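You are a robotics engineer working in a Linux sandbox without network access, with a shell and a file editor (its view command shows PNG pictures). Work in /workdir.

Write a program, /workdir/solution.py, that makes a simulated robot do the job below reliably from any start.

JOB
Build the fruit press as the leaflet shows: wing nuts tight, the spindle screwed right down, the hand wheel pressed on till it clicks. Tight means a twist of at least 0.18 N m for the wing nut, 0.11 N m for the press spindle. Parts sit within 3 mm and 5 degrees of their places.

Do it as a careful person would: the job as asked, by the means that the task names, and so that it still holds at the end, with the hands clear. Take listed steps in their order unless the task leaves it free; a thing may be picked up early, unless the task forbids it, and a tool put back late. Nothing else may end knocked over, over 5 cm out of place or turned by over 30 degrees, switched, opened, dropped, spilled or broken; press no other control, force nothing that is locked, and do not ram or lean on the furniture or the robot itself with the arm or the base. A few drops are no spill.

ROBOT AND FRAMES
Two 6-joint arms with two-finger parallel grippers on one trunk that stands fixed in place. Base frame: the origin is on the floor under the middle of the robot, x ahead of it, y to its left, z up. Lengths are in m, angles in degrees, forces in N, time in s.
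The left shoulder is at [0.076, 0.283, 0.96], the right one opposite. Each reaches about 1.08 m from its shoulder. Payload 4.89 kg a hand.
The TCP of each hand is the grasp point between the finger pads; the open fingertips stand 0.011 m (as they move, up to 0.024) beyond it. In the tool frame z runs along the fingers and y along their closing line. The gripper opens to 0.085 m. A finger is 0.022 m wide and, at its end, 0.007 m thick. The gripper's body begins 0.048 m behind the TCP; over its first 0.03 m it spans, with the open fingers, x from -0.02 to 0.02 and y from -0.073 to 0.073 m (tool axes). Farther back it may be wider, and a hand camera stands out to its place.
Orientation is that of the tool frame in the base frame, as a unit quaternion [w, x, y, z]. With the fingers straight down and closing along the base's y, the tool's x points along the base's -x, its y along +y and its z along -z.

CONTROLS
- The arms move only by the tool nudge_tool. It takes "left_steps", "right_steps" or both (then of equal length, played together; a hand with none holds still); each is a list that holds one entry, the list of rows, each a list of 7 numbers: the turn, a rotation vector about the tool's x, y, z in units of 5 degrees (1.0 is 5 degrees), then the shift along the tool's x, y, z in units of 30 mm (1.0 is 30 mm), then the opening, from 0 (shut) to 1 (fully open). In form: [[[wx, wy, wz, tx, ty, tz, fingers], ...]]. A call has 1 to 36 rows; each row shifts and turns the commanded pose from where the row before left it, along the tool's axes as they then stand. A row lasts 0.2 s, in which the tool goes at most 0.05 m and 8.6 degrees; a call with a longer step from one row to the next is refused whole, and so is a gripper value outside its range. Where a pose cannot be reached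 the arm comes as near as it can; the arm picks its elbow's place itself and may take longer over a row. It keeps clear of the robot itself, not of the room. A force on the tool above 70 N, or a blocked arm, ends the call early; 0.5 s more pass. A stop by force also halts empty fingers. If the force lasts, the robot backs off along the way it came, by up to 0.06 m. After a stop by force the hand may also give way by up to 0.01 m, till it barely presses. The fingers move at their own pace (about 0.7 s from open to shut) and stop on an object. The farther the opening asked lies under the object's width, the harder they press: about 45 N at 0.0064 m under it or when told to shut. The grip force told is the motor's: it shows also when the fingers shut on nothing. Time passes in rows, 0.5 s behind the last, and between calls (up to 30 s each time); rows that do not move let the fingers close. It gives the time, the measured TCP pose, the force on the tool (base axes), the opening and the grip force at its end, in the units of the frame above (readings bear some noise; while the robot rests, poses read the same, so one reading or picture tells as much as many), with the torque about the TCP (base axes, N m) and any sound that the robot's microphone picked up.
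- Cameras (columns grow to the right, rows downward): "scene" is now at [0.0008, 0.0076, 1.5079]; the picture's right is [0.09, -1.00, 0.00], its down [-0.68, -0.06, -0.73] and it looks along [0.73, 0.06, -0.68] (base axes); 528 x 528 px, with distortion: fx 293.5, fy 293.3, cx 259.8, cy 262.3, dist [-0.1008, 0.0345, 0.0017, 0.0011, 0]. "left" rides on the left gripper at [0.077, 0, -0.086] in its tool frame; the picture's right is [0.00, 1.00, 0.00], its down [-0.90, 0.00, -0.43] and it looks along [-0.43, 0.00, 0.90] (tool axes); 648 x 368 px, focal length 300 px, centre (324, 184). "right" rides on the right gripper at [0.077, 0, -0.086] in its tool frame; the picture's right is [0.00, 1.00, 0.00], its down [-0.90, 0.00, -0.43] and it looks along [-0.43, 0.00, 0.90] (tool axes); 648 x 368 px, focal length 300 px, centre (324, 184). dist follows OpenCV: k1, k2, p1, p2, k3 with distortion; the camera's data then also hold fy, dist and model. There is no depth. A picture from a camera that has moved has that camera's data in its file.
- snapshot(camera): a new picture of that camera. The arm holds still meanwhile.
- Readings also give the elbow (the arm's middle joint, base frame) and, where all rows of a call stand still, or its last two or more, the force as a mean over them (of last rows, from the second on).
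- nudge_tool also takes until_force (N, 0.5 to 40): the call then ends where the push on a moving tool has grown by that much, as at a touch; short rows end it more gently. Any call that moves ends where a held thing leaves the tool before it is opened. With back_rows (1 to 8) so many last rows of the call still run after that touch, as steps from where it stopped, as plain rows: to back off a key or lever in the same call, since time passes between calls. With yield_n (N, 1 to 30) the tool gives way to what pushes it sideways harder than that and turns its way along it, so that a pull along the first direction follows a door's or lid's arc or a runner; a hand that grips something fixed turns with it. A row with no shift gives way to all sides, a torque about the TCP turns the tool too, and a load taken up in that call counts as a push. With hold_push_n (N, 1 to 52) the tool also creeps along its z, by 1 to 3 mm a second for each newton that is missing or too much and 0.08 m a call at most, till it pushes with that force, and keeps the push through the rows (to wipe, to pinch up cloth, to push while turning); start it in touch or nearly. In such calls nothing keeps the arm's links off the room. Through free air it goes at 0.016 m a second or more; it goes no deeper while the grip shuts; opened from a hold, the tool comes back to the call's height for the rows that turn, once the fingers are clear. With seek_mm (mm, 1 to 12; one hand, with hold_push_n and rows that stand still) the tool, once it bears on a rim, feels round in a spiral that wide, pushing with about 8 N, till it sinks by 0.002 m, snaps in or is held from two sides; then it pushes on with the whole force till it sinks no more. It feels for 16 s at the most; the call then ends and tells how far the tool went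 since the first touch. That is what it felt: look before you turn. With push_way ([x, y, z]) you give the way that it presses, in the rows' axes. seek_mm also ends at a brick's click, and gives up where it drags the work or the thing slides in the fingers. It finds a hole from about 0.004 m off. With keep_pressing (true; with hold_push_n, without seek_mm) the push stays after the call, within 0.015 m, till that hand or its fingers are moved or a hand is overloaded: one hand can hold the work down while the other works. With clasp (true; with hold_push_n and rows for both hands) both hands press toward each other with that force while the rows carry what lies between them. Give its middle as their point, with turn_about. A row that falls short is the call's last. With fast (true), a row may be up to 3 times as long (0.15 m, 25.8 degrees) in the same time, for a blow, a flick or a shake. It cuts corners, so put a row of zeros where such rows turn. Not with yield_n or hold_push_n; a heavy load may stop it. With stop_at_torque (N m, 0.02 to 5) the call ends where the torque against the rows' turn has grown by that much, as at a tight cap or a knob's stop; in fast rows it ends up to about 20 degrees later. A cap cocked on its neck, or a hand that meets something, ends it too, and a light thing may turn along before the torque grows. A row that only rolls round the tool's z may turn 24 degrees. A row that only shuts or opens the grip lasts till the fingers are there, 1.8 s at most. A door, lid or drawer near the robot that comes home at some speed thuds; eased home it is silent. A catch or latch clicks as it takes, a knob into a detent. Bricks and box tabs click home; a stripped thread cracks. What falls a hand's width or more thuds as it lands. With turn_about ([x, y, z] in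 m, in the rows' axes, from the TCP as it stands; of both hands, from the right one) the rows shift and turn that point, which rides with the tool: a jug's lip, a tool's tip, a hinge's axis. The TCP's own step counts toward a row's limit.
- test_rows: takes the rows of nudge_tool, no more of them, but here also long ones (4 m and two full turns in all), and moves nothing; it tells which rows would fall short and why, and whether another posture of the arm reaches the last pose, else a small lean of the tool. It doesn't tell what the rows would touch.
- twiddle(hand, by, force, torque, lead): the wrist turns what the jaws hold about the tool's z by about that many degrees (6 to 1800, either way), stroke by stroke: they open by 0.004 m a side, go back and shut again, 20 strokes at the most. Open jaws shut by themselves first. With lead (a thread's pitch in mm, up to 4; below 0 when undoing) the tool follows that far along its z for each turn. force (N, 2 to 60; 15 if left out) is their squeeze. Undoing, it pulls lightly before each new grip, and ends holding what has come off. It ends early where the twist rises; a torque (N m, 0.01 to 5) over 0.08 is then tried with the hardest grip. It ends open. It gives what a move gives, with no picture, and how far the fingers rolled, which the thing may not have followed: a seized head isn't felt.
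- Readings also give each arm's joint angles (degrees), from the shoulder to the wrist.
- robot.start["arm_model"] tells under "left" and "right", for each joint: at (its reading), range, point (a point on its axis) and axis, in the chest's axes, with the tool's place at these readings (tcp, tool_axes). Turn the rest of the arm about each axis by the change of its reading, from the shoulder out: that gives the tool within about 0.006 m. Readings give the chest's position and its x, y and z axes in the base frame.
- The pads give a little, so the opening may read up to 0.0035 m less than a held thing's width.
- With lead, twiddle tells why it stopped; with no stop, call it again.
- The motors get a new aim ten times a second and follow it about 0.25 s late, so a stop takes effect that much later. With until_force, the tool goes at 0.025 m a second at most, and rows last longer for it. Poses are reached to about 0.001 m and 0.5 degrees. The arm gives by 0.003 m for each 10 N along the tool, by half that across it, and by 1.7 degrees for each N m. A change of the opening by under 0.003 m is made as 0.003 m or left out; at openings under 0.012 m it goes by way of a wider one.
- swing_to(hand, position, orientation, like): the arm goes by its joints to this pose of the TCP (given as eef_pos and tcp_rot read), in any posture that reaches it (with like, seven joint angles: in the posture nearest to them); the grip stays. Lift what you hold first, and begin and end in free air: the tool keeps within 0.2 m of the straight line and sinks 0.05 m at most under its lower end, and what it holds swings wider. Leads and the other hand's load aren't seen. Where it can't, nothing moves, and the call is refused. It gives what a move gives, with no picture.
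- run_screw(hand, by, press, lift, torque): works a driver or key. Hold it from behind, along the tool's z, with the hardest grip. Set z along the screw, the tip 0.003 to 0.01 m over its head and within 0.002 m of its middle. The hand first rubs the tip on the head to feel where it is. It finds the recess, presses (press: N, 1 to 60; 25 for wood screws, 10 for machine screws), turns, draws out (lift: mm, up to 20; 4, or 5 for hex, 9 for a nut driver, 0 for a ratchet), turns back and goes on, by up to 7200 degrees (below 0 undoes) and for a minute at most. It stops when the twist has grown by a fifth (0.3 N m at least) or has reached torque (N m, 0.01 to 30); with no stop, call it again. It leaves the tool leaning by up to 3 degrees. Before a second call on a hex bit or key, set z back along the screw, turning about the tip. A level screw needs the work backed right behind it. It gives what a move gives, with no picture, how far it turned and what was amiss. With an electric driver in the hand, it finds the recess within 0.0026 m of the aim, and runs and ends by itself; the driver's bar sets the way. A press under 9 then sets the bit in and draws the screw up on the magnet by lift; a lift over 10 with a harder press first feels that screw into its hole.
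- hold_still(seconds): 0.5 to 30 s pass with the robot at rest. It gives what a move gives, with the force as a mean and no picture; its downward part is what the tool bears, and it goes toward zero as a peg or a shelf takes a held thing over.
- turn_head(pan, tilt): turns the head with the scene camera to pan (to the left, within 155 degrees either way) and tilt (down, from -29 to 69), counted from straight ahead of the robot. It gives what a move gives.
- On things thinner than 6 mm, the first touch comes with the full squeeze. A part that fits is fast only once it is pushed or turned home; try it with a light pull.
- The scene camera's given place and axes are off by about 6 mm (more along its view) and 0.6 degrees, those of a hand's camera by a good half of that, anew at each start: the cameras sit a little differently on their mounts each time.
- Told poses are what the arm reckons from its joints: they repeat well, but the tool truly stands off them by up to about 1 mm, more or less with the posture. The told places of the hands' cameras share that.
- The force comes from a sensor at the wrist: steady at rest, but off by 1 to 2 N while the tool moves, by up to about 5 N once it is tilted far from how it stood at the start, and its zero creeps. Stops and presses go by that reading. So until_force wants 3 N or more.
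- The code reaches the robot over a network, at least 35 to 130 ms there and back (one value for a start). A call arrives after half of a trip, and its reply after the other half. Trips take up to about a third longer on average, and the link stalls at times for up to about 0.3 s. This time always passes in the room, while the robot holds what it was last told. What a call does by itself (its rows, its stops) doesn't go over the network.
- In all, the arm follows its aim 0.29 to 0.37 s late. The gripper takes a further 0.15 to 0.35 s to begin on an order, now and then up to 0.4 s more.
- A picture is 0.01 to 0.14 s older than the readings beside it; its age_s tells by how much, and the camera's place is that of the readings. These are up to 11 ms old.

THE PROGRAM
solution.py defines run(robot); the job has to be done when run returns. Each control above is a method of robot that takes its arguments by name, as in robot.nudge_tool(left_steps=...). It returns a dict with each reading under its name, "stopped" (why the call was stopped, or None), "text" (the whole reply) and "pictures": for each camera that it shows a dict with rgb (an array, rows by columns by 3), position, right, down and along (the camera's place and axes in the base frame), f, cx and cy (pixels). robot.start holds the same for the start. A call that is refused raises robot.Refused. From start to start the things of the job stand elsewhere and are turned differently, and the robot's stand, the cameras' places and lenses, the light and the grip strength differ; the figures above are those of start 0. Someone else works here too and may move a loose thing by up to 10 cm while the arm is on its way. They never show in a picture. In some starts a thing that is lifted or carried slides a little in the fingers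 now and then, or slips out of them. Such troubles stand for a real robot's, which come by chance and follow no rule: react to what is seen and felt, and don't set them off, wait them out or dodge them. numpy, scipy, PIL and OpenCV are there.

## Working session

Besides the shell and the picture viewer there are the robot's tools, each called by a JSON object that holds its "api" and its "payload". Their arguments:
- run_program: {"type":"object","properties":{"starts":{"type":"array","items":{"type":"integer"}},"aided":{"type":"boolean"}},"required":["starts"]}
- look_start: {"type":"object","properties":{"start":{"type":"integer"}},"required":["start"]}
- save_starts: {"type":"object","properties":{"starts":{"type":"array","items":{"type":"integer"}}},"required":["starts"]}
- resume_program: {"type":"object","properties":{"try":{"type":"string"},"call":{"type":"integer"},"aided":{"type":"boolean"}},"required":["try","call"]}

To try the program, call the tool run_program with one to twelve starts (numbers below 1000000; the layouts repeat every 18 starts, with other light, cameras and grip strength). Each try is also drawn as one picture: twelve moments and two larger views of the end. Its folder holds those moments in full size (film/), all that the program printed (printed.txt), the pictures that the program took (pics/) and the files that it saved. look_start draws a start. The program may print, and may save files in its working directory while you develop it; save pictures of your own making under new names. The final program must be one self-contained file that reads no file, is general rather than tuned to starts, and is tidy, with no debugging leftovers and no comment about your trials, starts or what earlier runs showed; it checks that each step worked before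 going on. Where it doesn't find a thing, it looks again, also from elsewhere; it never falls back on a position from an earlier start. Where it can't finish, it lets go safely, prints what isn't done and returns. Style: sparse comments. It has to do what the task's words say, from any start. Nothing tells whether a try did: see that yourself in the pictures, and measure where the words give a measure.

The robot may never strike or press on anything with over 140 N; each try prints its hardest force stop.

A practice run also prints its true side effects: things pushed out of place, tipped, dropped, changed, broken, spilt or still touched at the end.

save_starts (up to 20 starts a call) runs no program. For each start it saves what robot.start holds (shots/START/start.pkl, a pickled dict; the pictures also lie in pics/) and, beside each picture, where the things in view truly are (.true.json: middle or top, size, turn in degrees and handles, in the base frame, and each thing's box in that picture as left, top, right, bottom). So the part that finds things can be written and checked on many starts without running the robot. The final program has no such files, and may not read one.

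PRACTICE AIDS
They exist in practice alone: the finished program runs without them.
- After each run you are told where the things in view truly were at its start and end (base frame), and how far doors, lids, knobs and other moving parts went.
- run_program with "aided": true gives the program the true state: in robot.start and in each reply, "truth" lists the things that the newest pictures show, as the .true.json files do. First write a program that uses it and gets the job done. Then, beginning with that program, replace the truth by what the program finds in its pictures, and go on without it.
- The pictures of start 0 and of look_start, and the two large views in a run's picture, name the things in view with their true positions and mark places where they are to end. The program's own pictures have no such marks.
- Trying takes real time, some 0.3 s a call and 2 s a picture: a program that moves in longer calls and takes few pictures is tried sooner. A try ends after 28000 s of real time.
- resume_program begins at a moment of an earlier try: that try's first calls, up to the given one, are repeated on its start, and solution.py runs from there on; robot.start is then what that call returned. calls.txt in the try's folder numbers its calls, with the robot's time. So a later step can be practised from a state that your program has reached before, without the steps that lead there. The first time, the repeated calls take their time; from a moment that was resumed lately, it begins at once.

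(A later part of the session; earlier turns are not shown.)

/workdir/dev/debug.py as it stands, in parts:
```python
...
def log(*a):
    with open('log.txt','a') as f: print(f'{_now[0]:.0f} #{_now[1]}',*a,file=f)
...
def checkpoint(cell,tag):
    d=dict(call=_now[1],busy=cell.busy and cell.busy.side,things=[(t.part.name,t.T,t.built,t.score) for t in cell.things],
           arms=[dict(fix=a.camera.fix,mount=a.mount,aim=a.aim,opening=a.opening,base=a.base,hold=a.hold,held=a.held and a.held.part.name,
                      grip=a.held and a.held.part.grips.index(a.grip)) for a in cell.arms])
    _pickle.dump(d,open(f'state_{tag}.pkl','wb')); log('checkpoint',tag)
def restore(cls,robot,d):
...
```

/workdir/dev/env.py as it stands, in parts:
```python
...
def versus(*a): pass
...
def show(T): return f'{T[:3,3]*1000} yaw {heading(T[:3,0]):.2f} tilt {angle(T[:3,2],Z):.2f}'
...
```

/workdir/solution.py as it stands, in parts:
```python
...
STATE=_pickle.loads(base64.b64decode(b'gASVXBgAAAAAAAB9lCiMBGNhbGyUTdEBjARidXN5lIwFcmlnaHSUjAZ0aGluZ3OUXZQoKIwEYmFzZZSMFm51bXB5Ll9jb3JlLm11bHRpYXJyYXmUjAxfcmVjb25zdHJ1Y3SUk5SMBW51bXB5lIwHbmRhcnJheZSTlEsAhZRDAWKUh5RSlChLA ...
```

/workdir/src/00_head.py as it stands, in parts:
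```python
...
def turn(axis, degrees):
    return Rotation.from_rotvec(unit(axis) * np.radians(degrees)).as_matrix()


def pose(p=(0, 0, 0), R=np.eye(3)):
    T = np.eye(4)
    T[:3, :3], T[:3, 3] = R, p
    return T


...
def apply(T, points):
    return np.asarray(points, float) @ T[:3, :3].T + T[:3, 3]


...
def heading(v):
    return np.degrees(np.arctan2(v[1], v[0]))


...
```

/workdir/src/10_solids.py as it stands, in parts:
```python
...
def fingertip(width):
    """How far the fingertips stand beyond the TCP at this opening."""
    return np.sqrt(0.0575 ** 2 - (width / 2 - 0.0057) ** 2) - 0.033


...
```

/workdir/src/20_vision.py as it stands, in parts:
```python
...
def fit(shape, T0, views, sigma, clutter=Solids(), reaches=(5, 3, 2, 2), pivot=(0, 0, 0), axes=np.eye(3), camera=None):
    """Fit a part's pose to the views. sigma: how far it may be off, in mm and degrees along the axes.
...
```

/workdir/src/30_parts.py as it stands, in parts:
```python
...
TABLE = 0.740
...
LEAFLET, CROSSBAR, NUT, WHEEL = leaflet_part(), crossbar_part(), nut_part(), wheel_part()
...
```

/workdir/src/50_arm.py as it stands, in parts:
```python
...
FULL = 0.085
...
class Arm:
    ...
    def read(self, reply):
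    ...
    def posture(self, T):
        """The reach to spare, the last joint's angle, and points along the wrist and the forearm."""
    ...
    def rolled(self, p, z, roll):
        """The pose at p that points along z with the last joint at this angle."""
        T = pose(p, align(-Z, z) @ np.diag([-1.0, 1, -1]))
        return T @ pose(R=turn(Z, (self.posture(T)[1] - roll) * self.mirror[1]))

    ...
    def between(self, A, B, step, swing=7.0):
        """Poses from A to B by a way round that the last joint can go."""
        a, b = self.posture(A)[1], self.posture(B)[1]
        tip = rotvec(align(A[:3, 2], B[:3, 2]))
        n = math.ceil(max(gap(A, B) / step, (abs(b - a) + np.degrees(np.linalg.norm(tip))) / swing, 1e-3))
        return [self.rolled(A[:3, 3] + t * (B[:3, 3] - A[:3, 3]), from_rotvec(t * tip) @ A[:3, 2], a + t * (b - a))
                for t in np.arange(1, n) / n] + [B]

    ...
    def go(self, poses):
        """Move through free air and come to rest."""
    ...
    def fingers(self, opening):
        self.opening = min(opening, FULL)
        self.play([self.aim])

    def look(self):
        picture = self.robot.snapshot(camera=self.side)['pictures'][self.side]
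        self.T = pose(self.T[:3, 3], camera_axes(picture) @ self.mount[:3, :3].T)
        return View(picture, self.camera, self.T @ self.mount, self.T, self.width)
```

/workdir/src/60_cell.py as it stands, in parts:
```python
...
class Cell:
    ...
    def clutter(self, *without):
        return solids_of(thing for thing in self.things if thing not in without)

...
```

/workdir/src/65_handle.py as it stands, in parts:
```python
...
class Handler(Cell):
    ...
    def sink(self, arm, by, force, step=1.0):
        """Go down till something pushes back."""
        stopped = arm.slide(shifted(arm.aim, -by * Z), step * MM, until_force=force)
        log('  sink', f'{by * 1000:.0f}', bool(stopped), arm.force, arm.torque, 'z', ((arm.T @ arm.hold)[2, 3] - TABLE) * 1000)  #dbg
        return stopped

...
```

```bash
cd /workdir; cat tmp/x3.py tmp/x4.py dev/build.py dev/debug.py tmp/l.sh tmp/p.py tmp/v.py; sed -n 1,142p dev/env.py
```

```text
def steps(c,first):
    k=['survey','strainer','staves','plate','hoop','tubes','crossbar'].index(first)
    if k<=0: c.survey(); log({p.name:c.missing(p) for p in COUNTS if c.missing(p)}); checkpoint(c,'survey')
    if k<=1:
        plan=c.fetch(STRAINER,[c.base.T@pose([0,0,0.038])],entry=0.02); a=plan.arm
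        c.line_up(a,c.seat_of(plan),0.0205); c.sink(a,0.030,6); c.release(a,True); checkpoint(c,'strainer')
    if k<=2:
      for P in sorted(POCKETS,key=lambda P:-np.linalg.norm((c.base.T@P)[:2,3]-SHOULDER[:2])):
        plan=c.fetch(STAVE,[c.base.T@P],entry=0.02); a=plan.arm
        c.line_up(a,c.seat_of(plan),0.02); c.sink(a,0.030,8)
        if c.height(a)>0.042: c.sink(a,c.height(a)-0.034,14)
        c.release(a,True)
      checkpoint(c,'staves')
    if k<=3:
        plan=c.fetch(PLATE,[c.base.T@pose([0,0,0.07])],entry=0.04); a=plan.arm
        c.line_up(a,c.seat_of(plan),0.04); c.sink(a,0.055,5); c.release(a,True); a.look(); checkpoint(c,'plate')
    if k<=4:
        plan=c.fetch(HOOP,[c.base.T@pose([0,0,0.127])],entry=0.007); a=plan.arm
        c.line_up(a,c.seat_of(plan),0.007); c.sink(a,0.025,5); a.look(); c.release(a,True); a.look(); checkpoint(c,'hoop')
    if k<=5:
      for y in (-.108,.108):
        plan=c.fetch(TUBE,[c.base.T@pose([0,y,0.05])],entry=0.137); a=plan.arm
        c.line_up(a,c.seat_of(plan),0.137)
        for i in range(4):
            c.sink(a,c.height(a)-0.045,8,2)
            if c.height(a)<0.053: break
        c.release(a,True); a.look()
      checkpoint(c,'tubes')
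    if k<=6:
        plan=c.fetch(CROSSBAR,[c.base.T@pose([0,0,0.155])],entry=0.032); a=plan.arm
        c.line_up(a,c.seat_of(plan),0.032)
        for i in range(3):
            c.sink(a,c.height(a)-0.150,8)
            if c.height(a)<0.158: break
        c.release(a,True); a.look(); checkpoint(c,'crossbar')
@guarded
def run(robot):
    if 'STATE' in globals(): steps(restore(Job,robot,STATE),FIRST)
    else: steps(Job(robot),'survey')
def roll(a,deg,**o):
    n=math.ceil(abs(deg)/15)
    r=a.read(a.robot.nudge_tool(**{a.side+'_steps':[[[0,0,deg/5/n,0,0,0,a.opening/FULL]]*n]},**o)); a.aim=a.T
    log('roll',deg,f"z{(a.T[2,3]-TABLE)*1000:.2f} w{a.width*1000:.1f} j{r[a.side+'_joint angles'][-1]}",a.force,a.torque,(r['stopped'] or '')[:90]); return r
@guarded
def run(robot):
    c=restore(Job,robot,STATE)
    G=[g for g in NUT.grips if g.T[2,2]<-.999 and g.width<0.02][:2]
    plan=c.fetch(NUT,[c.base.T@pose([0,-0.108,0.175],turn(Z,a)) for a in range(0,180,15)],entry=0.012,grips=G); a=plan.arm
    c.line_up(a,c.seat_of(plan),0.012); checkpoint(c,'nut')
    c.sink(a,0.016,3); log(a.reply['text'][:900]); a.look(); log(a.posture(a.T)[:2])
    d=a.posture(a.T)[1]
    r=roll(a,-60,hold_push_n=3); log(r['text'][:900]); log(a.posture(a.T)[:2])
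    for k in range(3):
        roll(a,60,hold_push_n=3,stop_at_torque=0.2)
    a.look(); log(versus(NUT,a.T@a.hold))
    a.fingers(0.055); a.look(); log(versus(NUT,a.T@a.hold))
import sys,glob,pickle,base64
# build.py [experiment.py ...] [state.pkl]: concatenates src/*.py (+ experiment) into solution.py; lines ending in '#dbg' are kept only in experiments
src=''.join(open(f).read() for f in sorted(glob.glob('/workdir/src/*.py')))
if len(sys.argv)>1:
    src+='\n'+open('/workdir/dev/debug.py').read()
    for f in sys.argv[1:]:
        if f.endswith('.pkl'):
            b=open(f,'rb').read(); print('call',pickle.loads(b)['call'])
            src+=f'\nimport base64\nSTATE=_pickle.loads(base64.b64decode({base64.b64encode(b)!r}))\n'
        else: src+='\n'+open(f).read()
else:
    src=''.join(l for l in src.splitlines(True) if not l.rstrip().endswith('#dbg'))
compile(src,'solution.py','exec')
open('/workdir/solution.py','w').write(src); print(len(src.splitlines()),'lines')
import time as _time, pickle as _pickle, traceback as _tb
np.set_printoptions(precision=2, suppress=True, linewidth=170)
_now=[0,0]
def log(*a):
    with open('log.txt','a') as f: print(f'{_now[0]:.0f} #{_now[1]}',*a,file=f)
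def show(T): return f'[{T[0,3]*1000:.1f} {T[1,3]*1000:.1f} {T[2,3]*1000:.1f}] y{heading(T[:3,0]):.1f} t{min(angle(T[:3,2],Z),angle(T[:3,2],-Z)):.1f}'
def diff(A,B): return f'{((B[:3,3]-A[:3,3])*1000).round(2)} {np.degrees(rotvec(B[:3,:3]@A[:3,:3].T)).round(2)}'
class Counted:
    def __init__(s,r): s._r=r; s.start=r.start; s.Refused=r.Refused
    def __getattr__(s,k):
        f=getattr(s._r,k)
        def g(**kw):
            _now[1]+=1; r=f(**kw); _now[0]=r.get('time',_now[0]); _truth[0]=r.get('truth',_truth[0]); return r
        return g
_PARTS={p.name:p for p in list(COUNTS)+[BASE]}
def checkpoint(cell,tag):
    d=dict(call=_now[1],busy=cell.busy and cell.busy.side,things=[(t.part.name,t.T,t.built,t.score) for t in cell.things],
           arms=[dict(fix=a.camera.fix,mount=a.mount,aim=a.aim,opening=a.opening,base=a.base,hold=a.hold,held=a.held and a.held.part.name,
                      grip=a.held and a.held.part.grips.index(a.grip)) for a in cell.arms])
    _pickle.dump(d,open(f'state_{tag}.pkl','wb')); log('checkpoint',tag)
def restore(cls,robot,d):
    pic=dict(position=np.zeros(3),right=X,down=Y,along=Z)
    robot.start=dict(robot.start,pictures=dict(left=pic,right=pic))
    cell=cls(robot); cell.unseen=0.12; cell.surveyed=True; _now[1]=d['call']
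    for n,T,b,s in d['things']:
        t=Thing(_PARTS[n],T,s); t.built=b; cell.things.append(t)
        if n=='base': cell.base=t
    for a,e in zip(cell.arms,d['arms']):
        a.camera.fix=e['fix']; a.mount=e['mount']; a.aim=e['aim']; a.opening=e['opening']; a.base=e['base']; a.hold=e['hold']
        if e['held']: a.held=Thing(_PARTS[e['held']],a.T@a.hold); a.grip=a.held.part.grips[e['grip']]
        if a.side==d['busy']: cell.busy=a
    return cell
def guarded(f):
    def run(robot):
        t=_time.process_time()
        try: f(Counted(robot))
        except Exception as e:
            log(_tb.format_exc()); print('EXC',repr(e)[:200])
        log('cpu',_time.process_time()-t)
    return run
_NAMES={'stave':'oak stave','hoop':'top hoop','strainer':'pulp strainer','plate':'pressing plate','spindle':'press spindle'}
_truth=[None]
def versus(part,T):
    m=apply(T,part.middle); c=[t for t in _truth[0] or [] if t['name']==_NAMES.get(part.name,part.name)]
    if not c: return 'no truth'
    t=min(c,key=lambda t:np.linalg.norm(m-t['centre']))
    return f"true-est {((t['centre']-m)*1000).round(1)} tilt {t['tilt']} vs {angle(T[:3,2],Z):.1f}"
_look=Arm.look; _cell=[None]
def _l(self):
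    v=_look(self); c=_cell[0]
    with open('views.pkl','ab') as f:
        _pickle.dump(dict(call=_now[1],side=self.side,told=v.told,tool=v.tool,width=self.width,fix=self.camera.fix,hold=self.hold,held=self.held and self.held.part.name,
                          things=[(t.part.name,t.T,t.built) for t in c.things]),f)
    return v
Arm.look=_l
_init=Cell.__init__
def _i(self,robot): _init(self,robot); _cell[0]=self
Cell.__init__=_i
# l.sh run [pattern to drop]
grep -v "found 0\|trim\|true-est\|lifted\|resync\|shut\|^ \|bring\|${2:-zzzz}" /workdir/runs/$1/log.txt | awk '/refit/{ if ($(NF-6)>0.5 || $5>0.5 || $6+0>0.5 && $6+0<1) next} / base 0/{if($4>0.45) next} /hold/{if($8-$7<0.05 && $4>0.4) next} /sink/{print $1,$2,"sink",$5,$NF+0; next} {print}' | cut -c1-170
exec(open('/workdir/dev/env.py').read())
# p.py run scale cols call... (o suffix: overlay)
R=recorded(sys.argv[1]); sc=float(sys.argv[2]); ims=[]
for a in sys.argv[4:]:
    k=max(x for x in R if x<=int(a.rstrip('o'))); v=R[k]
    items=[(t.part.shape,t.T) for t in v.things]+([(PARTS[v.meta['held']].shape,v.tool@v.meta['hold'])] if v.meta['held'] else [])
    im=draw(v,items if a.endswith('o') else [],sc,solids_of(v.things)); cv2.putText(im,str(k),(3,14),0,.5,(255,255,0),1); ims.append(im)
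save(ims,int(sys.argv[3]))
import sys,cv2,numpy as np
# v.py out scale cols files...
out,sc,cols=sys.argv[1],float(sys.argv[2]),int(sys.argv[3])
ims=[]
for f in sys.argv[4:]:
    im=cv2.imread(f)
    if ('left' in f or 'right' in f) and 'raw' not in out: im=im[::-1,::-1]
    im=cv2.resize(im,None,fx=sc,fy=sc,interpolation=cv2.INTER_CUBIC if sc>1 else cv2.INTER_AREA)
    cv2.putText(im,f.split('/')[-1][:-4],(3,14),0,0.5,(0,255,255),1)
    ims.append(im)
h=max(i.shape[0] for i in ims);w=max(i.shape[1] for i in ims)
ims=[cv2.copyMakeBorder(i,0,h-i.shape[0],0,w-i.shape[1],0) for i in ims]
while len(ims)%cols: ims.append(np.zeros_like(ims[0]))
cv2.imwrite(out,np.vstack([np.hstack(ims[i:i+cols]) for i in range(0,len(ims),cols)]))
import sys,glob,time
sys.path.insert(0,'/workdir/dev')
from data import *
def log(*a): pass
def versus(*a): pass
def diff(A,B): return f'{((B[:3,3]-A[:3,3])*1000).round(2)} {np.degrees(rotvec(B[:3,:3]@A[:3,:3].T)).round(2)}'
for _f in sorted(glob.glob('/workdir/src/*.py')):
    exec(compile(open(_f).read(),_f,'exec'),globals())
np.set_printoptions(precision=4,suppress=True,linewidth=170)
_DOWN=np.diag([-1.,1.,-1.])
def mount_of(run,side):
    p=load_pic(f'/workdir/runs/{run}/pics/000_{side}.png'); s=int(run.split('start')[1])
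    try:
        d=pickle.load(open(f'/workdir/shots/{s}/start.pkl','rb')); q=d[side+'_tcp_rot']
        tool=pose(d[side+'_eef_pos'],Rotation.from_quat([*q[1:],q[0]]).as_matrix())
        return inv(tool)@pose(p['position'],np.c_[p['right'],p['down'],p['along']])
    except FileNotFoundError:
        return pose([0.077,0,-0.086],np.array([[0,1,0],[-0.9035,0,-0.4286],[-0.4286,0,0.9035]]).T)
def views_of(run,side,cam=None,width=0.0853):
    cam=cam or Camera(); M=mount_of(run,side); out=[]
    for p in pics(run,side):
        C=pose(p['position'],np.c_[p['right'],p['down'],p['along']])
        v=View(p,cam,pose(C[:3,3],camera_axes(p)),C@inv(M),width); v.file=p['file']; v.raw=p['rgb']; out.append(v)
    return out
def draw(view,items,scale=3,clutter=None,crop=None,gain=1.0):
    im=cv2.resize(np.clip(view.raw*gain,0,255).astype('u1'),None,fx=scale,fy=scale,interpolation=cv2.INTER_CUBIC)
    cols=[(255,255,0),(0,255,255),(255,0,255),(255,60,60),(60,60,255),(0,255,0)]
    for k,(shape,T) in enumerate(items):
        rows=shape.samples(apply(inv(T),view.T[:3,3])); pts=apply(T,rows[:,:3])
        pts=pts[view.sees(pts,clutter or Solids())]
        for u in (view.project(pts)+0.5)*scale-0.5:
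            cv2.circle(im,(int(u[0]*16),int(u[1]*16)),12,cols[k%6],-1,cv2.LINE_AA,4)
    if crop is not None:
        c=(view.project(np.array(crop[0],float))*scale).astype(int); h=int(crop[1]*scale)
        im=cv2.copyMakeBorder(im,h,h,h,h,0); c=np.clip(c,0,view.size*scale).astype(int)
        im=im[c[1]:c[1]+2*h,c[0]:c[0]+2*h]
    return np.ascontiguousarray(im[::-1,::-1])
def save(ims,cols=2,name='/workdir/tmp/a.png'):
    ims=list(ims)
    h=max(i.shape[0] for i in ims);w=max(i.shape[1] for i in ims)
    ims=[cv2.copyMakeBorder(i,0,h-i.shape[0],0,w-i.shape[1],0) for i in ims]
    while len(ims)%cols: ims.append(np.zeros_like(ims[0]))
    cv2.imwrite(name,np.vstack([np.hstack(ims[i:i+cols]) for i in range(0,len(ims),cols)])[...,::-1])
def learn(make,params,T,views,free=None,sigma=(5,5,5,1,1,5),reaches=(3,2,2,1.5),clutter=None,camera=None):
    """joint fit of shape parameters (mm) and pose"""
    params=dict(params); free=free or list(params); clutter=clutter or Solids(); p0=dict(params)
    for reach in reaches:
        S=make(**params); T=fit(S,T,views,sigma,clutter,(reach,),camera=camera).T
        hide=Solids.hide
        def allrows(sh,eye):
            Solids.hide=lambda s,e,p,slack=0:np.zeros(len(p),bool)
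            r=sh.samples(eye); Solids.hide=hide; return r
        D=[make(**{**params,k:params[k]+0.002}) for k in free]
        J=[];R=[];W=[]
        for v in views:
            m=v.match(S,T,reach,clutter)
            if m is None: continue
            pts,n,off,w,_=m; g=v.slopes(pts,n); eye=apply(inv(T),v.T[:3,3])
            A=apply(T,allrows(S,eye)[:,:3])
            from scipy.spatial import cKDTree
            idx=cKDTree(A).query(pts)[1]
            cols=[]
            for d in D:
                B=apply(T,allrows(d,eye)[:,:3])
                cols.append(((B[idx]-A[idx])*g).sum(1)/0.002 if len(B)==len(A) else np.zeros(len(pts)))
            C=v.T
            extra=[-g@C[:3,:3]*MM,-np.cross(pts-C[:3,3],g)@C[:3,:3]*np.radians(1)] if camera else []
            J.append(np.c_[np.array(cols).T,g*MM,np.cross(pts-T[:3,3],g)*np.radians(1),*extra]);R.append(off);W.append(w)
        J=np.vstack(J);R=np.concatenate(R);W=np.concatenate(W)
        pr=np.r_[np.full(len(free),1/4.),1/np.array(sigma,float)**2,[1/9]*3*bool(camera),[1/.12]*3*bool(camera)]; st=np.zeros(J.shape[1])
        for sc in np.geomspace(reach,0.5,6):
            w=W/(1+((R-J@st)/sc)**2)**2; st=np.linalg.solve(J.T@(J*w[:,None])+np.diag(pr),J.T@(w*R))
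        for k,d in zip(free,st): params[k]+=d
        n=len(free); T=pose(T[:3,3]+st[n:n+3]*MM,from_rotvec(np.radians(st[n+3:n+6]))@T[:3,:3])
        if camera: camera.fix=camera.fix@pose(st[n+6:n+9]*MM,from_rotvec(np.radians(st[n+9:])))
    f=fit(make(**params),T,views,sigma,clutter,(2,))
    return {k:round(float(v),2) for k,v in params.items()},f
def show(T): return f'{T[:3,3]*1000} yaw {heading(T[:3,0]):.2f} tilt {angle(T[:3,2],Z):.2f}'
def ray_hit(v,uv,z):
    d=v.T[:3,:3]@np.r_[(np.array(uv,float)-v.centre)/v.f,1]; c=v.T[:3,3]; return c+d*(z-c[2])/d[2]
def triangulate(obs):
    A=np.zeros((3,3));b=np.zeros(3)
    for v,uv in obs:
        d=unit(v.T[:3,:3]@np.r_[(np.array(uv,float)-v.centre)/v.f,1]); M=np.eye(3)-np.outer(d,d); A+=M; b+=M@v.T[:3,3]
    return np.linalg.solve(A,b)
def plane(v,o,ex,ey,w,h,res=0.1,gain=1.0,step=5):
    """picture on the plane o + x ex + y ey, x in w, y in h (mm), with a grid"""
    xs=np.arange(w[0],w[1],res); ys=np.arange(h[1],h[0],-res)
    Pp=np.array(o)+(xs[None,:,None]*np.array(ex)+ys[:,None,None]*np.array(ey))*MM
    im=np.clip(cv2.remap(v.raw,v.project(Pp).astype('f4'),None,cv2.INTER_CUBIC)*gain,0,255).astype('u1')
    for gx in range(int(np.ceil(w[0]/step))*step,int(w[1]),step):
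        for gy in range(int(np.ceil(h[0]/step))*step,int(h[1]),step):
            cv2.circle(im,(int((gx-w[0])/res),int((h[1]-gy)/res)),1,(0,255,255) if gx%10 or gy%10 else (255,0,255),-1)
    for gy in range(int(np.ceil(h[0]/10))*10,int(h[1]),10): cv2.putText(im,str(gy),(0,int((h[1]-gy)/res)+4),0,0.4,(255,255,0),1)
    for gx in range(int(np.ceil(w[0]/10))*10,int(w[1]),10): cv2.putText(im,str(gx),(int((gx-w[0])/res)-8,12),0,0.4,(255,255,0),1)
    return im
def side(v,o,w,h,res=0.1,gain=1.0):
    d=unit((np.array(o)-v.T[:3,3])*[1,1,0]); return plane(v,o,np.cross(d,Z),Z,(-w,w),h,res,gain)
def flip(uv,s=1): return (647-uv[0]/s,367-uv[1]/s)
def true_pose(t):
    """pose in my part frame (upright things only)"""
    return np.array(t['centre'])
def survey(s,side):
    V=views_of(f'004_start{s}',side); cam=V[0].camera
    b=[t for t in truth(s) if t['name']=='press base'][0]; R=turn(Z,b['yaw']+90)
    T=pose(np.r_[b['centre'][:2],.74]+R@[.0125,0,0],R)
    F=fit(BASE.shape,T,V[1:],(5,5,2,.01,.01,3),camera=cam,reaches=(10,8,5,3,2,2))
    return V,F
class FakeRobot:
    Refused=Exception
    def __init__(self,s=0): self.start=pickle.load(open(f'/workdir/shots/{s}/start.pkl','rb'))
PARTS={p.name:p for p in list(COUNTS)+[BASE]}
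def recorded(run):
    """views by call number, with .meta"""
    run=glob.glob(f'/workdir/runs/{run}*')[0]; metas=[]
    with open(run+'/views.pkl','rb') as f:
        while True:
            try: metas.append(pickle.load(f))
            except EOFError: break
    out={}
    for side in('left','right'):
        m=[x for x in metas if x['side']==side]
        if not m: continue
        files=sorted(glob.glob(f'{run}/pics/*_{side}.png'),key=lambda f:int(f.split('/')[-1].split('_')[0]))[-len(m):]
        for x,f in zip(m,files): x['file']=f; x['fix_last']=m[-1]['fix']; out[x['call']]=x
    class Lazy(dict):
        def __getitem__(s,k):
            x=dict.__getitem__(s,k); cam=Camera(); cam.fix=x['fix_last']; p=load_pic(x['file'])
            v=View(p,cam,x['told'],x['tool'],x['width']); v.raw=p['rgb']; v.meta=x
            v.things=[Thing(PARTS[n],T) for n,T,b in x['things']]
            return v
    return Lazy(sorted(out.items()))
def offline(state,s=0):
    d=pickle.load(open(state,'rb')); c=Job(FakeRobot(s)); c.unseen=0.12; c.surveyed=True
    for n,T,b,sc in d['things']:
        t=Thing(PARTS[n],T,sc); t.built=b; c.things.append(t)
        if n=='base': c.base=t
    for a,e in zip(c.arms,d['arms']):
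        a.camera.fix=e['fix']; a.mount=e['mount']; a.aim=e['aim']; a.base=e['base']
    return c
def tshow(T): return f'[{T[0,3]*1000:.0f} {T[1,3]*1000:.0f} {T[2,3]*1000:.0f}] y{heading(T[:3,0]):.0f} t{angle(T[:3,2],-Z):.0f}'
def pshow(m): return m and f'{m.arm.side} {m.cost:.2f} w{m.grip.width*1000:.0f} skew {m.skew} {tshow(m.source@m.grip.T)} -> {tshow(m.target@m.grip.T)}'
```

```bash
cd /workdir; cat runs/013_start12/log.txt | cut -c1-260 | head -80; python tmp/p.py 013_start12 1.5 2 480o 482 487 489
```

```text
0 #465 plan wing nut  right 0.91 w18 0 [814.5 -102.8 776.6] y-89.6 t0.7 -> [789.8 21.7 941.4] y-162.0 t0.0
1112 #467   refit wing nut 0.54 0.53 | 0.73 0.73 [-0.38 -0.38 -0.03] [-0.  0.  0.] [-0.43 -0.67 -0.03] [ 0.02 -0.01  0.07]
1116 #469   refit wing nut 0.52 0.52 | 0.74 0.74 [ 0.15 -0.16 -0.02] [-0.    0.    0.09] [ 0.17 -0.15 -0.07] [0.   0.09 0.32]
1122 #471    trim right [1.78 0.63 0.73] [ 0.08 -0.09 -0.08]
1124 #472   shut 18.0 [ 0.3  0.2 -0.1] [-0.05  0.01 -0.01] [1.78 0.53 0.73] [ 0.08 -0.09 -0.08]
1127 #473   lifted 18.0 False [-0.5 -0.1 -1.7] [-0.02 -0.08 -0.02]
1132 #475   hold 0.45 0.51 | 0.61 0.65 n144 [-0.21 -0.11 -0.07] [-0.01 -0.18 -0.34] [-1.46 -0.19  1.57] [ 0.04 -1.44 -0.58]
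1132 #475    no truth
1132 #475   base 0.58 n237 [-1.09 -0.43  0.  ] [-0.   -0.   -0.01]
1135 #476   bring [ 0.08 -0.17 -0.55] [ 0.08 -0.17 -0.55] [ 0.23  0.01 -0.25]
1135 #477   hold 0.47 0.53 | 0.60 0.67 n148 [-0.12  0.04  0.01] [ 0.03 -0.27  0.06] [-2.12  0.04  3.11] [ 0.03 -1.34  0.03]
1135 #477    no truth
1135 #477   base 0.58 n229 [-0.14 -0.17  0.  ] [ 0.    0.   -0.11]
1138 #480   bring [ 0.64 -0.53  0.07] [ 0.64 -0.53  0.07] [ 0.17  0.28 -0.3 ]
1138 #480 checkpoint nut
1141 #481    resync right [-0.34 -0.03  8.73] [-0.27 -0.41  0.3 ] stopped in row 9 (right hand): the force on the tool changed by as much as  [ 1.7  0.  -0.1]
1141 #481   sink 16 True [ 1.7  0.  -0.1] [-0.04  0.23  0.01] z 182.71577500409475
1141 #481 time: 1140.9
left_eef_pos: [0.5014, 0.5002, 1.0812]
left_tcp_rot: [-0.003, -0.239, 0.971, 0.001]
left_contact_force: [-0.6, -1.0, -0.3]
left_wrist_torque: [0.13, -0.06, 0.02]
left_width: 0.0295
left_gripper_force: 0.0
left_joint angles: [-27.6, -7.9, 0.0, 106.3, 98.1, 90.2, 0.1]
left_elbow: [0.012, 0.3869, 1.381]
right_eef_pos: [0.7884, 0.0211, 0.9498]
right_tcp_rot: [0.0, -0.156, 0.988, -0.003]
right_contact_force: [1.7, 0.0, -0.1]
right_wrist_torque: [-0.04, 0.23, 0.01]
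right_width: 0.018
right_gripper_force: 61.1
right_joint angles: [22.2, 55.4, 0.0, 36.0, 91.2, 90.3, 4.2]
right_elbow: [0.3809, -0.2809, 1.2008]
right joints allow a turn about the tool's z of: [170.0, -180.0]
chest position: [0.0001, 0.0002, 0.9601]
chest axes: [[1.0, 0.0, 0.0], [0.0, 1.0, 0.0], [0.0, 0.0, 1.0]]
head pan, tilt: [5.4, 33.7]
stopped in row 9 (right hand): the force on the tool changed by as much as was a
1141 #482 (0.040435212103514195, 4.132765981400087)
1143 #483 roll -60 z209.50 w18.0 j-53.3 [ 8.7 15.3 -1.3] [ 0.31  0.14 -1.45] 
1143 #483 time: 1142.6
left_eef_pos: [0.5015, 0.5007, 1.0809]
left_tcp_rot: [-0.003, -0.24, 0.971, 0.001]
left_contact_force: [-0.9, -1.1, -0.8]
left_wrist_torque: [0.16, -0.1, 0.01]
left_width: 0.0295
left_gripper_force: 0.1
left_joint angles: [-27.6, -7.9, 0.0, 106.3, 98.1, 90.2, 0.1]
left_elbow: [0.012, 0.3869, 1.381]
right_eef_pos: [0.7894, 0.0264, 0.9495]
right_tcp_rot: [0.004, -0.612, 0.791, 0.006]
right_contact_force: [8.7, 15.3, -1.3]
right_wrist_torque: [0.31, 0.14, -1.45]
right_width: 0.018
right_gripper_force: 60.7
right_joint angles: [22.2, 55.6, 0.0, 35.7, 91.5, 89.2, -53.3]
right_elbow: [0.382, -0.2809, 1.2]
right joints allow a turn about the tool's z of: [230.0, -120.0]
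chest position: [0.0002, 0.0006, 0.9601]
chest axes: [[1.0, 0.0, -0.0001], [0.0, 1.0, -0.0005], [0.0001, 0.0005, 1.0]]
head pan, tilt: [5.4, 33.7]
1143 #483 (0.03893604098933956, -53.22987064975951)
1144 #484 roll 60 z208.80 w16.8 j3.9 [2.4 7.8 3.2] [0.12 0.28 0.05] 
1146 #485 roll 60 z208.70 w16.8 j63.9 [ 4.3 10.5  2.3] [0.17 0.29 0.05] 
1147 #486 roll 60 z208.60 w16.8 j123.9 [ 7.4 10.8  2.7] [0.26 0.13 0.05] 
1147 #487 no truth
1149 #489 no truth
1149 #489 cpu 0.7308827600000001
```

View /workdir/tmp/a.png

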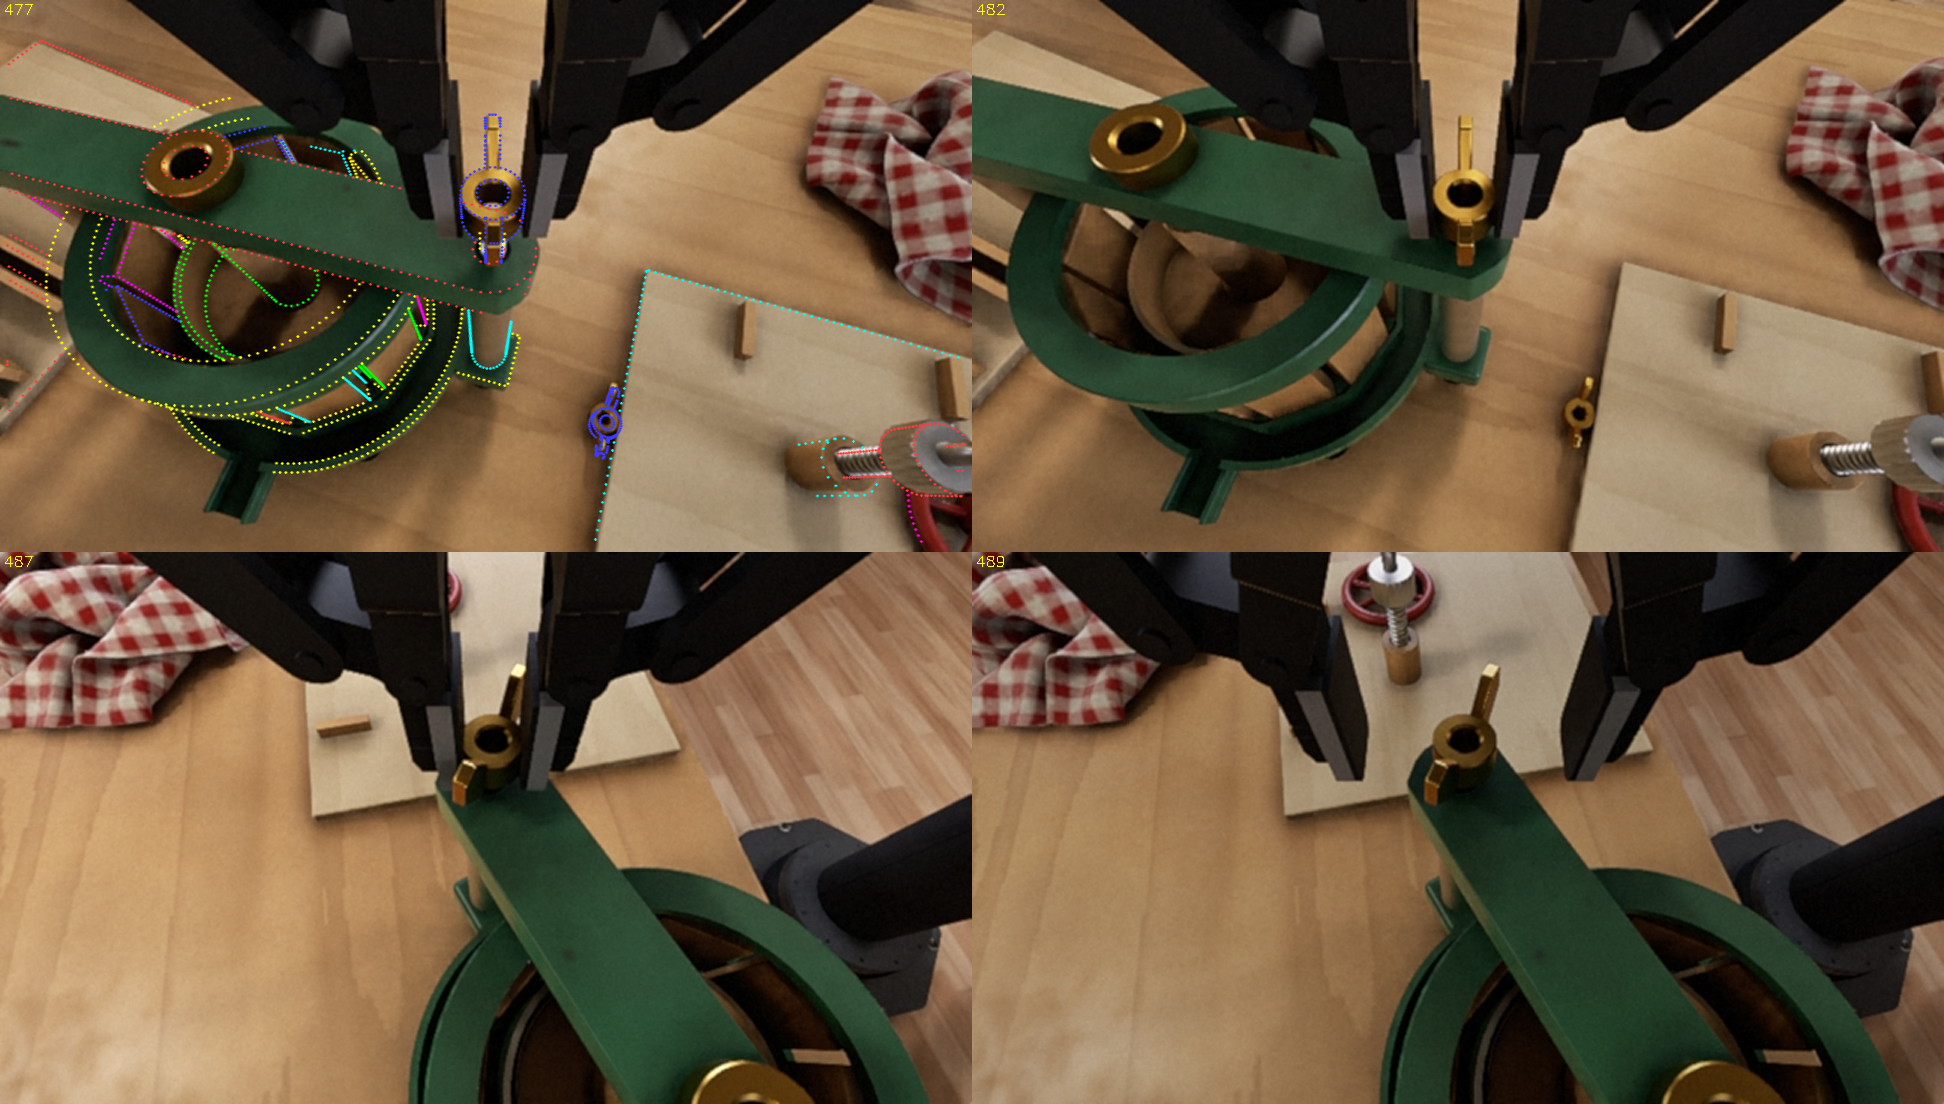

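```bash
cd /workdir; cat > tmp/x5.py <<'E'
def roll(a,deg,per=15,**o):
    n=math.ceil(abs(deg)/per)
    r=a.read(a.robot.nudge_tool(**{a.side+'_steps':[[[0,0,deg/5/n,0,0,0,a.opening/FULL]]*n]},**o))
    a.aim=a.T if r['stopped'] or 'hold_push_n' in o else a.aim@pose(R=turn(Z,deg))
    snd=[l for l in r['text'].split('\n') if 'sound' in l or 'hear' in l]
    log('roll',deg,f"z{(a.T[2,3]-TABLE)*1000:.2f} w{a.width*1000:.1f} j{r[a.side+'_joint angles'][-1]}",a.force,a.torque,(r['stopped'] or '')[:120],snd); return r
@guarded
def run(robot):
    c=restore(Job,robot,STATE); a=c.right
    c.sink(a,0.016,3); log(list(a.reply))
    roll(a,60,hold_push_n=3,stop_at_torque=0.2)
    nut=a.held; nut.T=a.T@a.hold; a.held=None
    a.fingers(0.056)
    p=apply(a.base,[0,-0.108,0]); z0=a.T[2,3]
    def see():
        v=a.look(); best=max((fit(NUT.shape,pose([*p[:2],nut.T[2,3]],turn(Z,k)),[v],(.7,.7,2,.1,.1,8),c.clutter(),(5,3,2,2)) for k in range(0,180,15)),key=lambda f:f.score)
        nut.T=best.T; log('  nut',show(best.T),f'h{(best.T[2,3]-TABLE)*1000:.2f} {best.score:.2f}',versus(NUT,best.T))
    for k in range(24):
        see()
        # tool x along the wings, joint near -100
        T=a.rolled(np.r_[p[:2],nut.T[2,3]+0.006+fingertip(0.024)],-Z,-90)
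        d=(heading(T[:3,0])-heading(nut.T[:3,0])+90)%180-90
        d=d-180 if d>50 else d
        T=T@pose(R=turn(Z,d))
        a.go(a.between(a.aim,T,0.01,8)); a.fingers(0.024); t0=a.torque[2]; log('closed',a.force,a.torque,a.posture(a.aim)[1])
        r=roll(a,205,8,stop_at_torque=0.1)
        if r['stopped']: break
        a.fingers(0.056)
    checkpoint(c,'seated'); see()
    for k in range(30):
        roll(a,3)
        if abs(a.torque[2]-t0)>0.9: break
    a.fingers(0.056); see()
E
python dev/build.py tmp/x5.py runs/013_start12/state_nut.pkl
```

```text
call 480
1559 lines
```

{"api": "resume_program", "payload": {"try": "013_start12", "call": 480, "aided": true}}

```text
start 12: the program ran to its end; ended at 1357 s after 156 calls; force stops 0; side effects: wj wing nut1 is still touched; picture: runs/014_start12/film.png
truly, at the start (base frame, m): press base middle [0.771, 0.128, 0.834], turned -87.0 degrees; oak stave middle [0.695, 0.531, 0.797], turned -90.0 degrees; oak stave middle [0.695, 0.478, 0.797], turned -90.0 degrees; oak stave middle [0.801, 0.584, 0.787], turned 20.0 degrees; oak stave middle [0.971, 0.328, 0.787], turned -133.0 degrees; oak stave middle [0.637, 0.316, 0.787], turned 139.0 degrees; oak stave middle [0.745, 0.622, 0.787], turned 157.0 degrees; oak stave middle [0.73, 0.58, 0.787], turned 72.0 degrees; oak stave middle [0.76, 0.425, 0.797], turned -90.0 degrees; oak stave middle [0.627, 0.176, 0.787], turned 111.0 degrees; oak stave middle [0.955, 0.196, 0.787], turned 101.0 degrees; pulp strainer middle [0.682, -0.134, 0.785], turned -90.0 degrees; top hoop middle [0.858, 0.47, 0.76], turned -90.0 degrees; pressing plate middle [0.645, -0.32, 0.787], turned -50.0 degrees; crossbar middle [0.867, -0.204, 0.776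], turned -90.0 degrees; spacer tube middle [0.825, 0.335, 0.802], turned -90.0 degrees
truly, at the end (base frame, m): press base middle [0.771, 0.128, 0.834], turned -88.0 degrees; oak stave middle [0.767, 0.069, 0.825], turned 164.0 degrees; oak stave middle [0.832, 0.167, 0.826], turned 129.0 degrees; oak stave middle [0.8, 0.188, 0.826], turned -16.0 degrees; oak stave middle [0.721, 0.126, 0.825], turned 93.0 degrees; oak stave middle [0.845, 0.132, 0.825], turned 92.0 degrees; oak stave middle [0.762, 0.187, 0.826], turned -159.0 degrees; oak stave middle [0.735, 0.091, 0.826], turned -52.0 degrees; oak stave middle [0.805, 0.071, 0.825], turned -160.0 degrees; oak stave middle [0.835, 0.094, 0.825], turned -124.0 degrees; oak stave middle [0.732, 0.163, 0.826], turned -124.0 degrees; pulp strainer middle [0.784, 0.128, 0.813], turned -87.0 degrees; top hoop middle [0.784, 0.129, 0.869], turned -125.0 degrees; pressing plate middle [0.781, 0.128, 0.851], turned -18.0 degrees; crossbar middle [0.784, 0.129, 0.911], turned -88.0 degrees; spacer tube middle [0.789, 0.021, 0.844], turned -111.0 degrees
```

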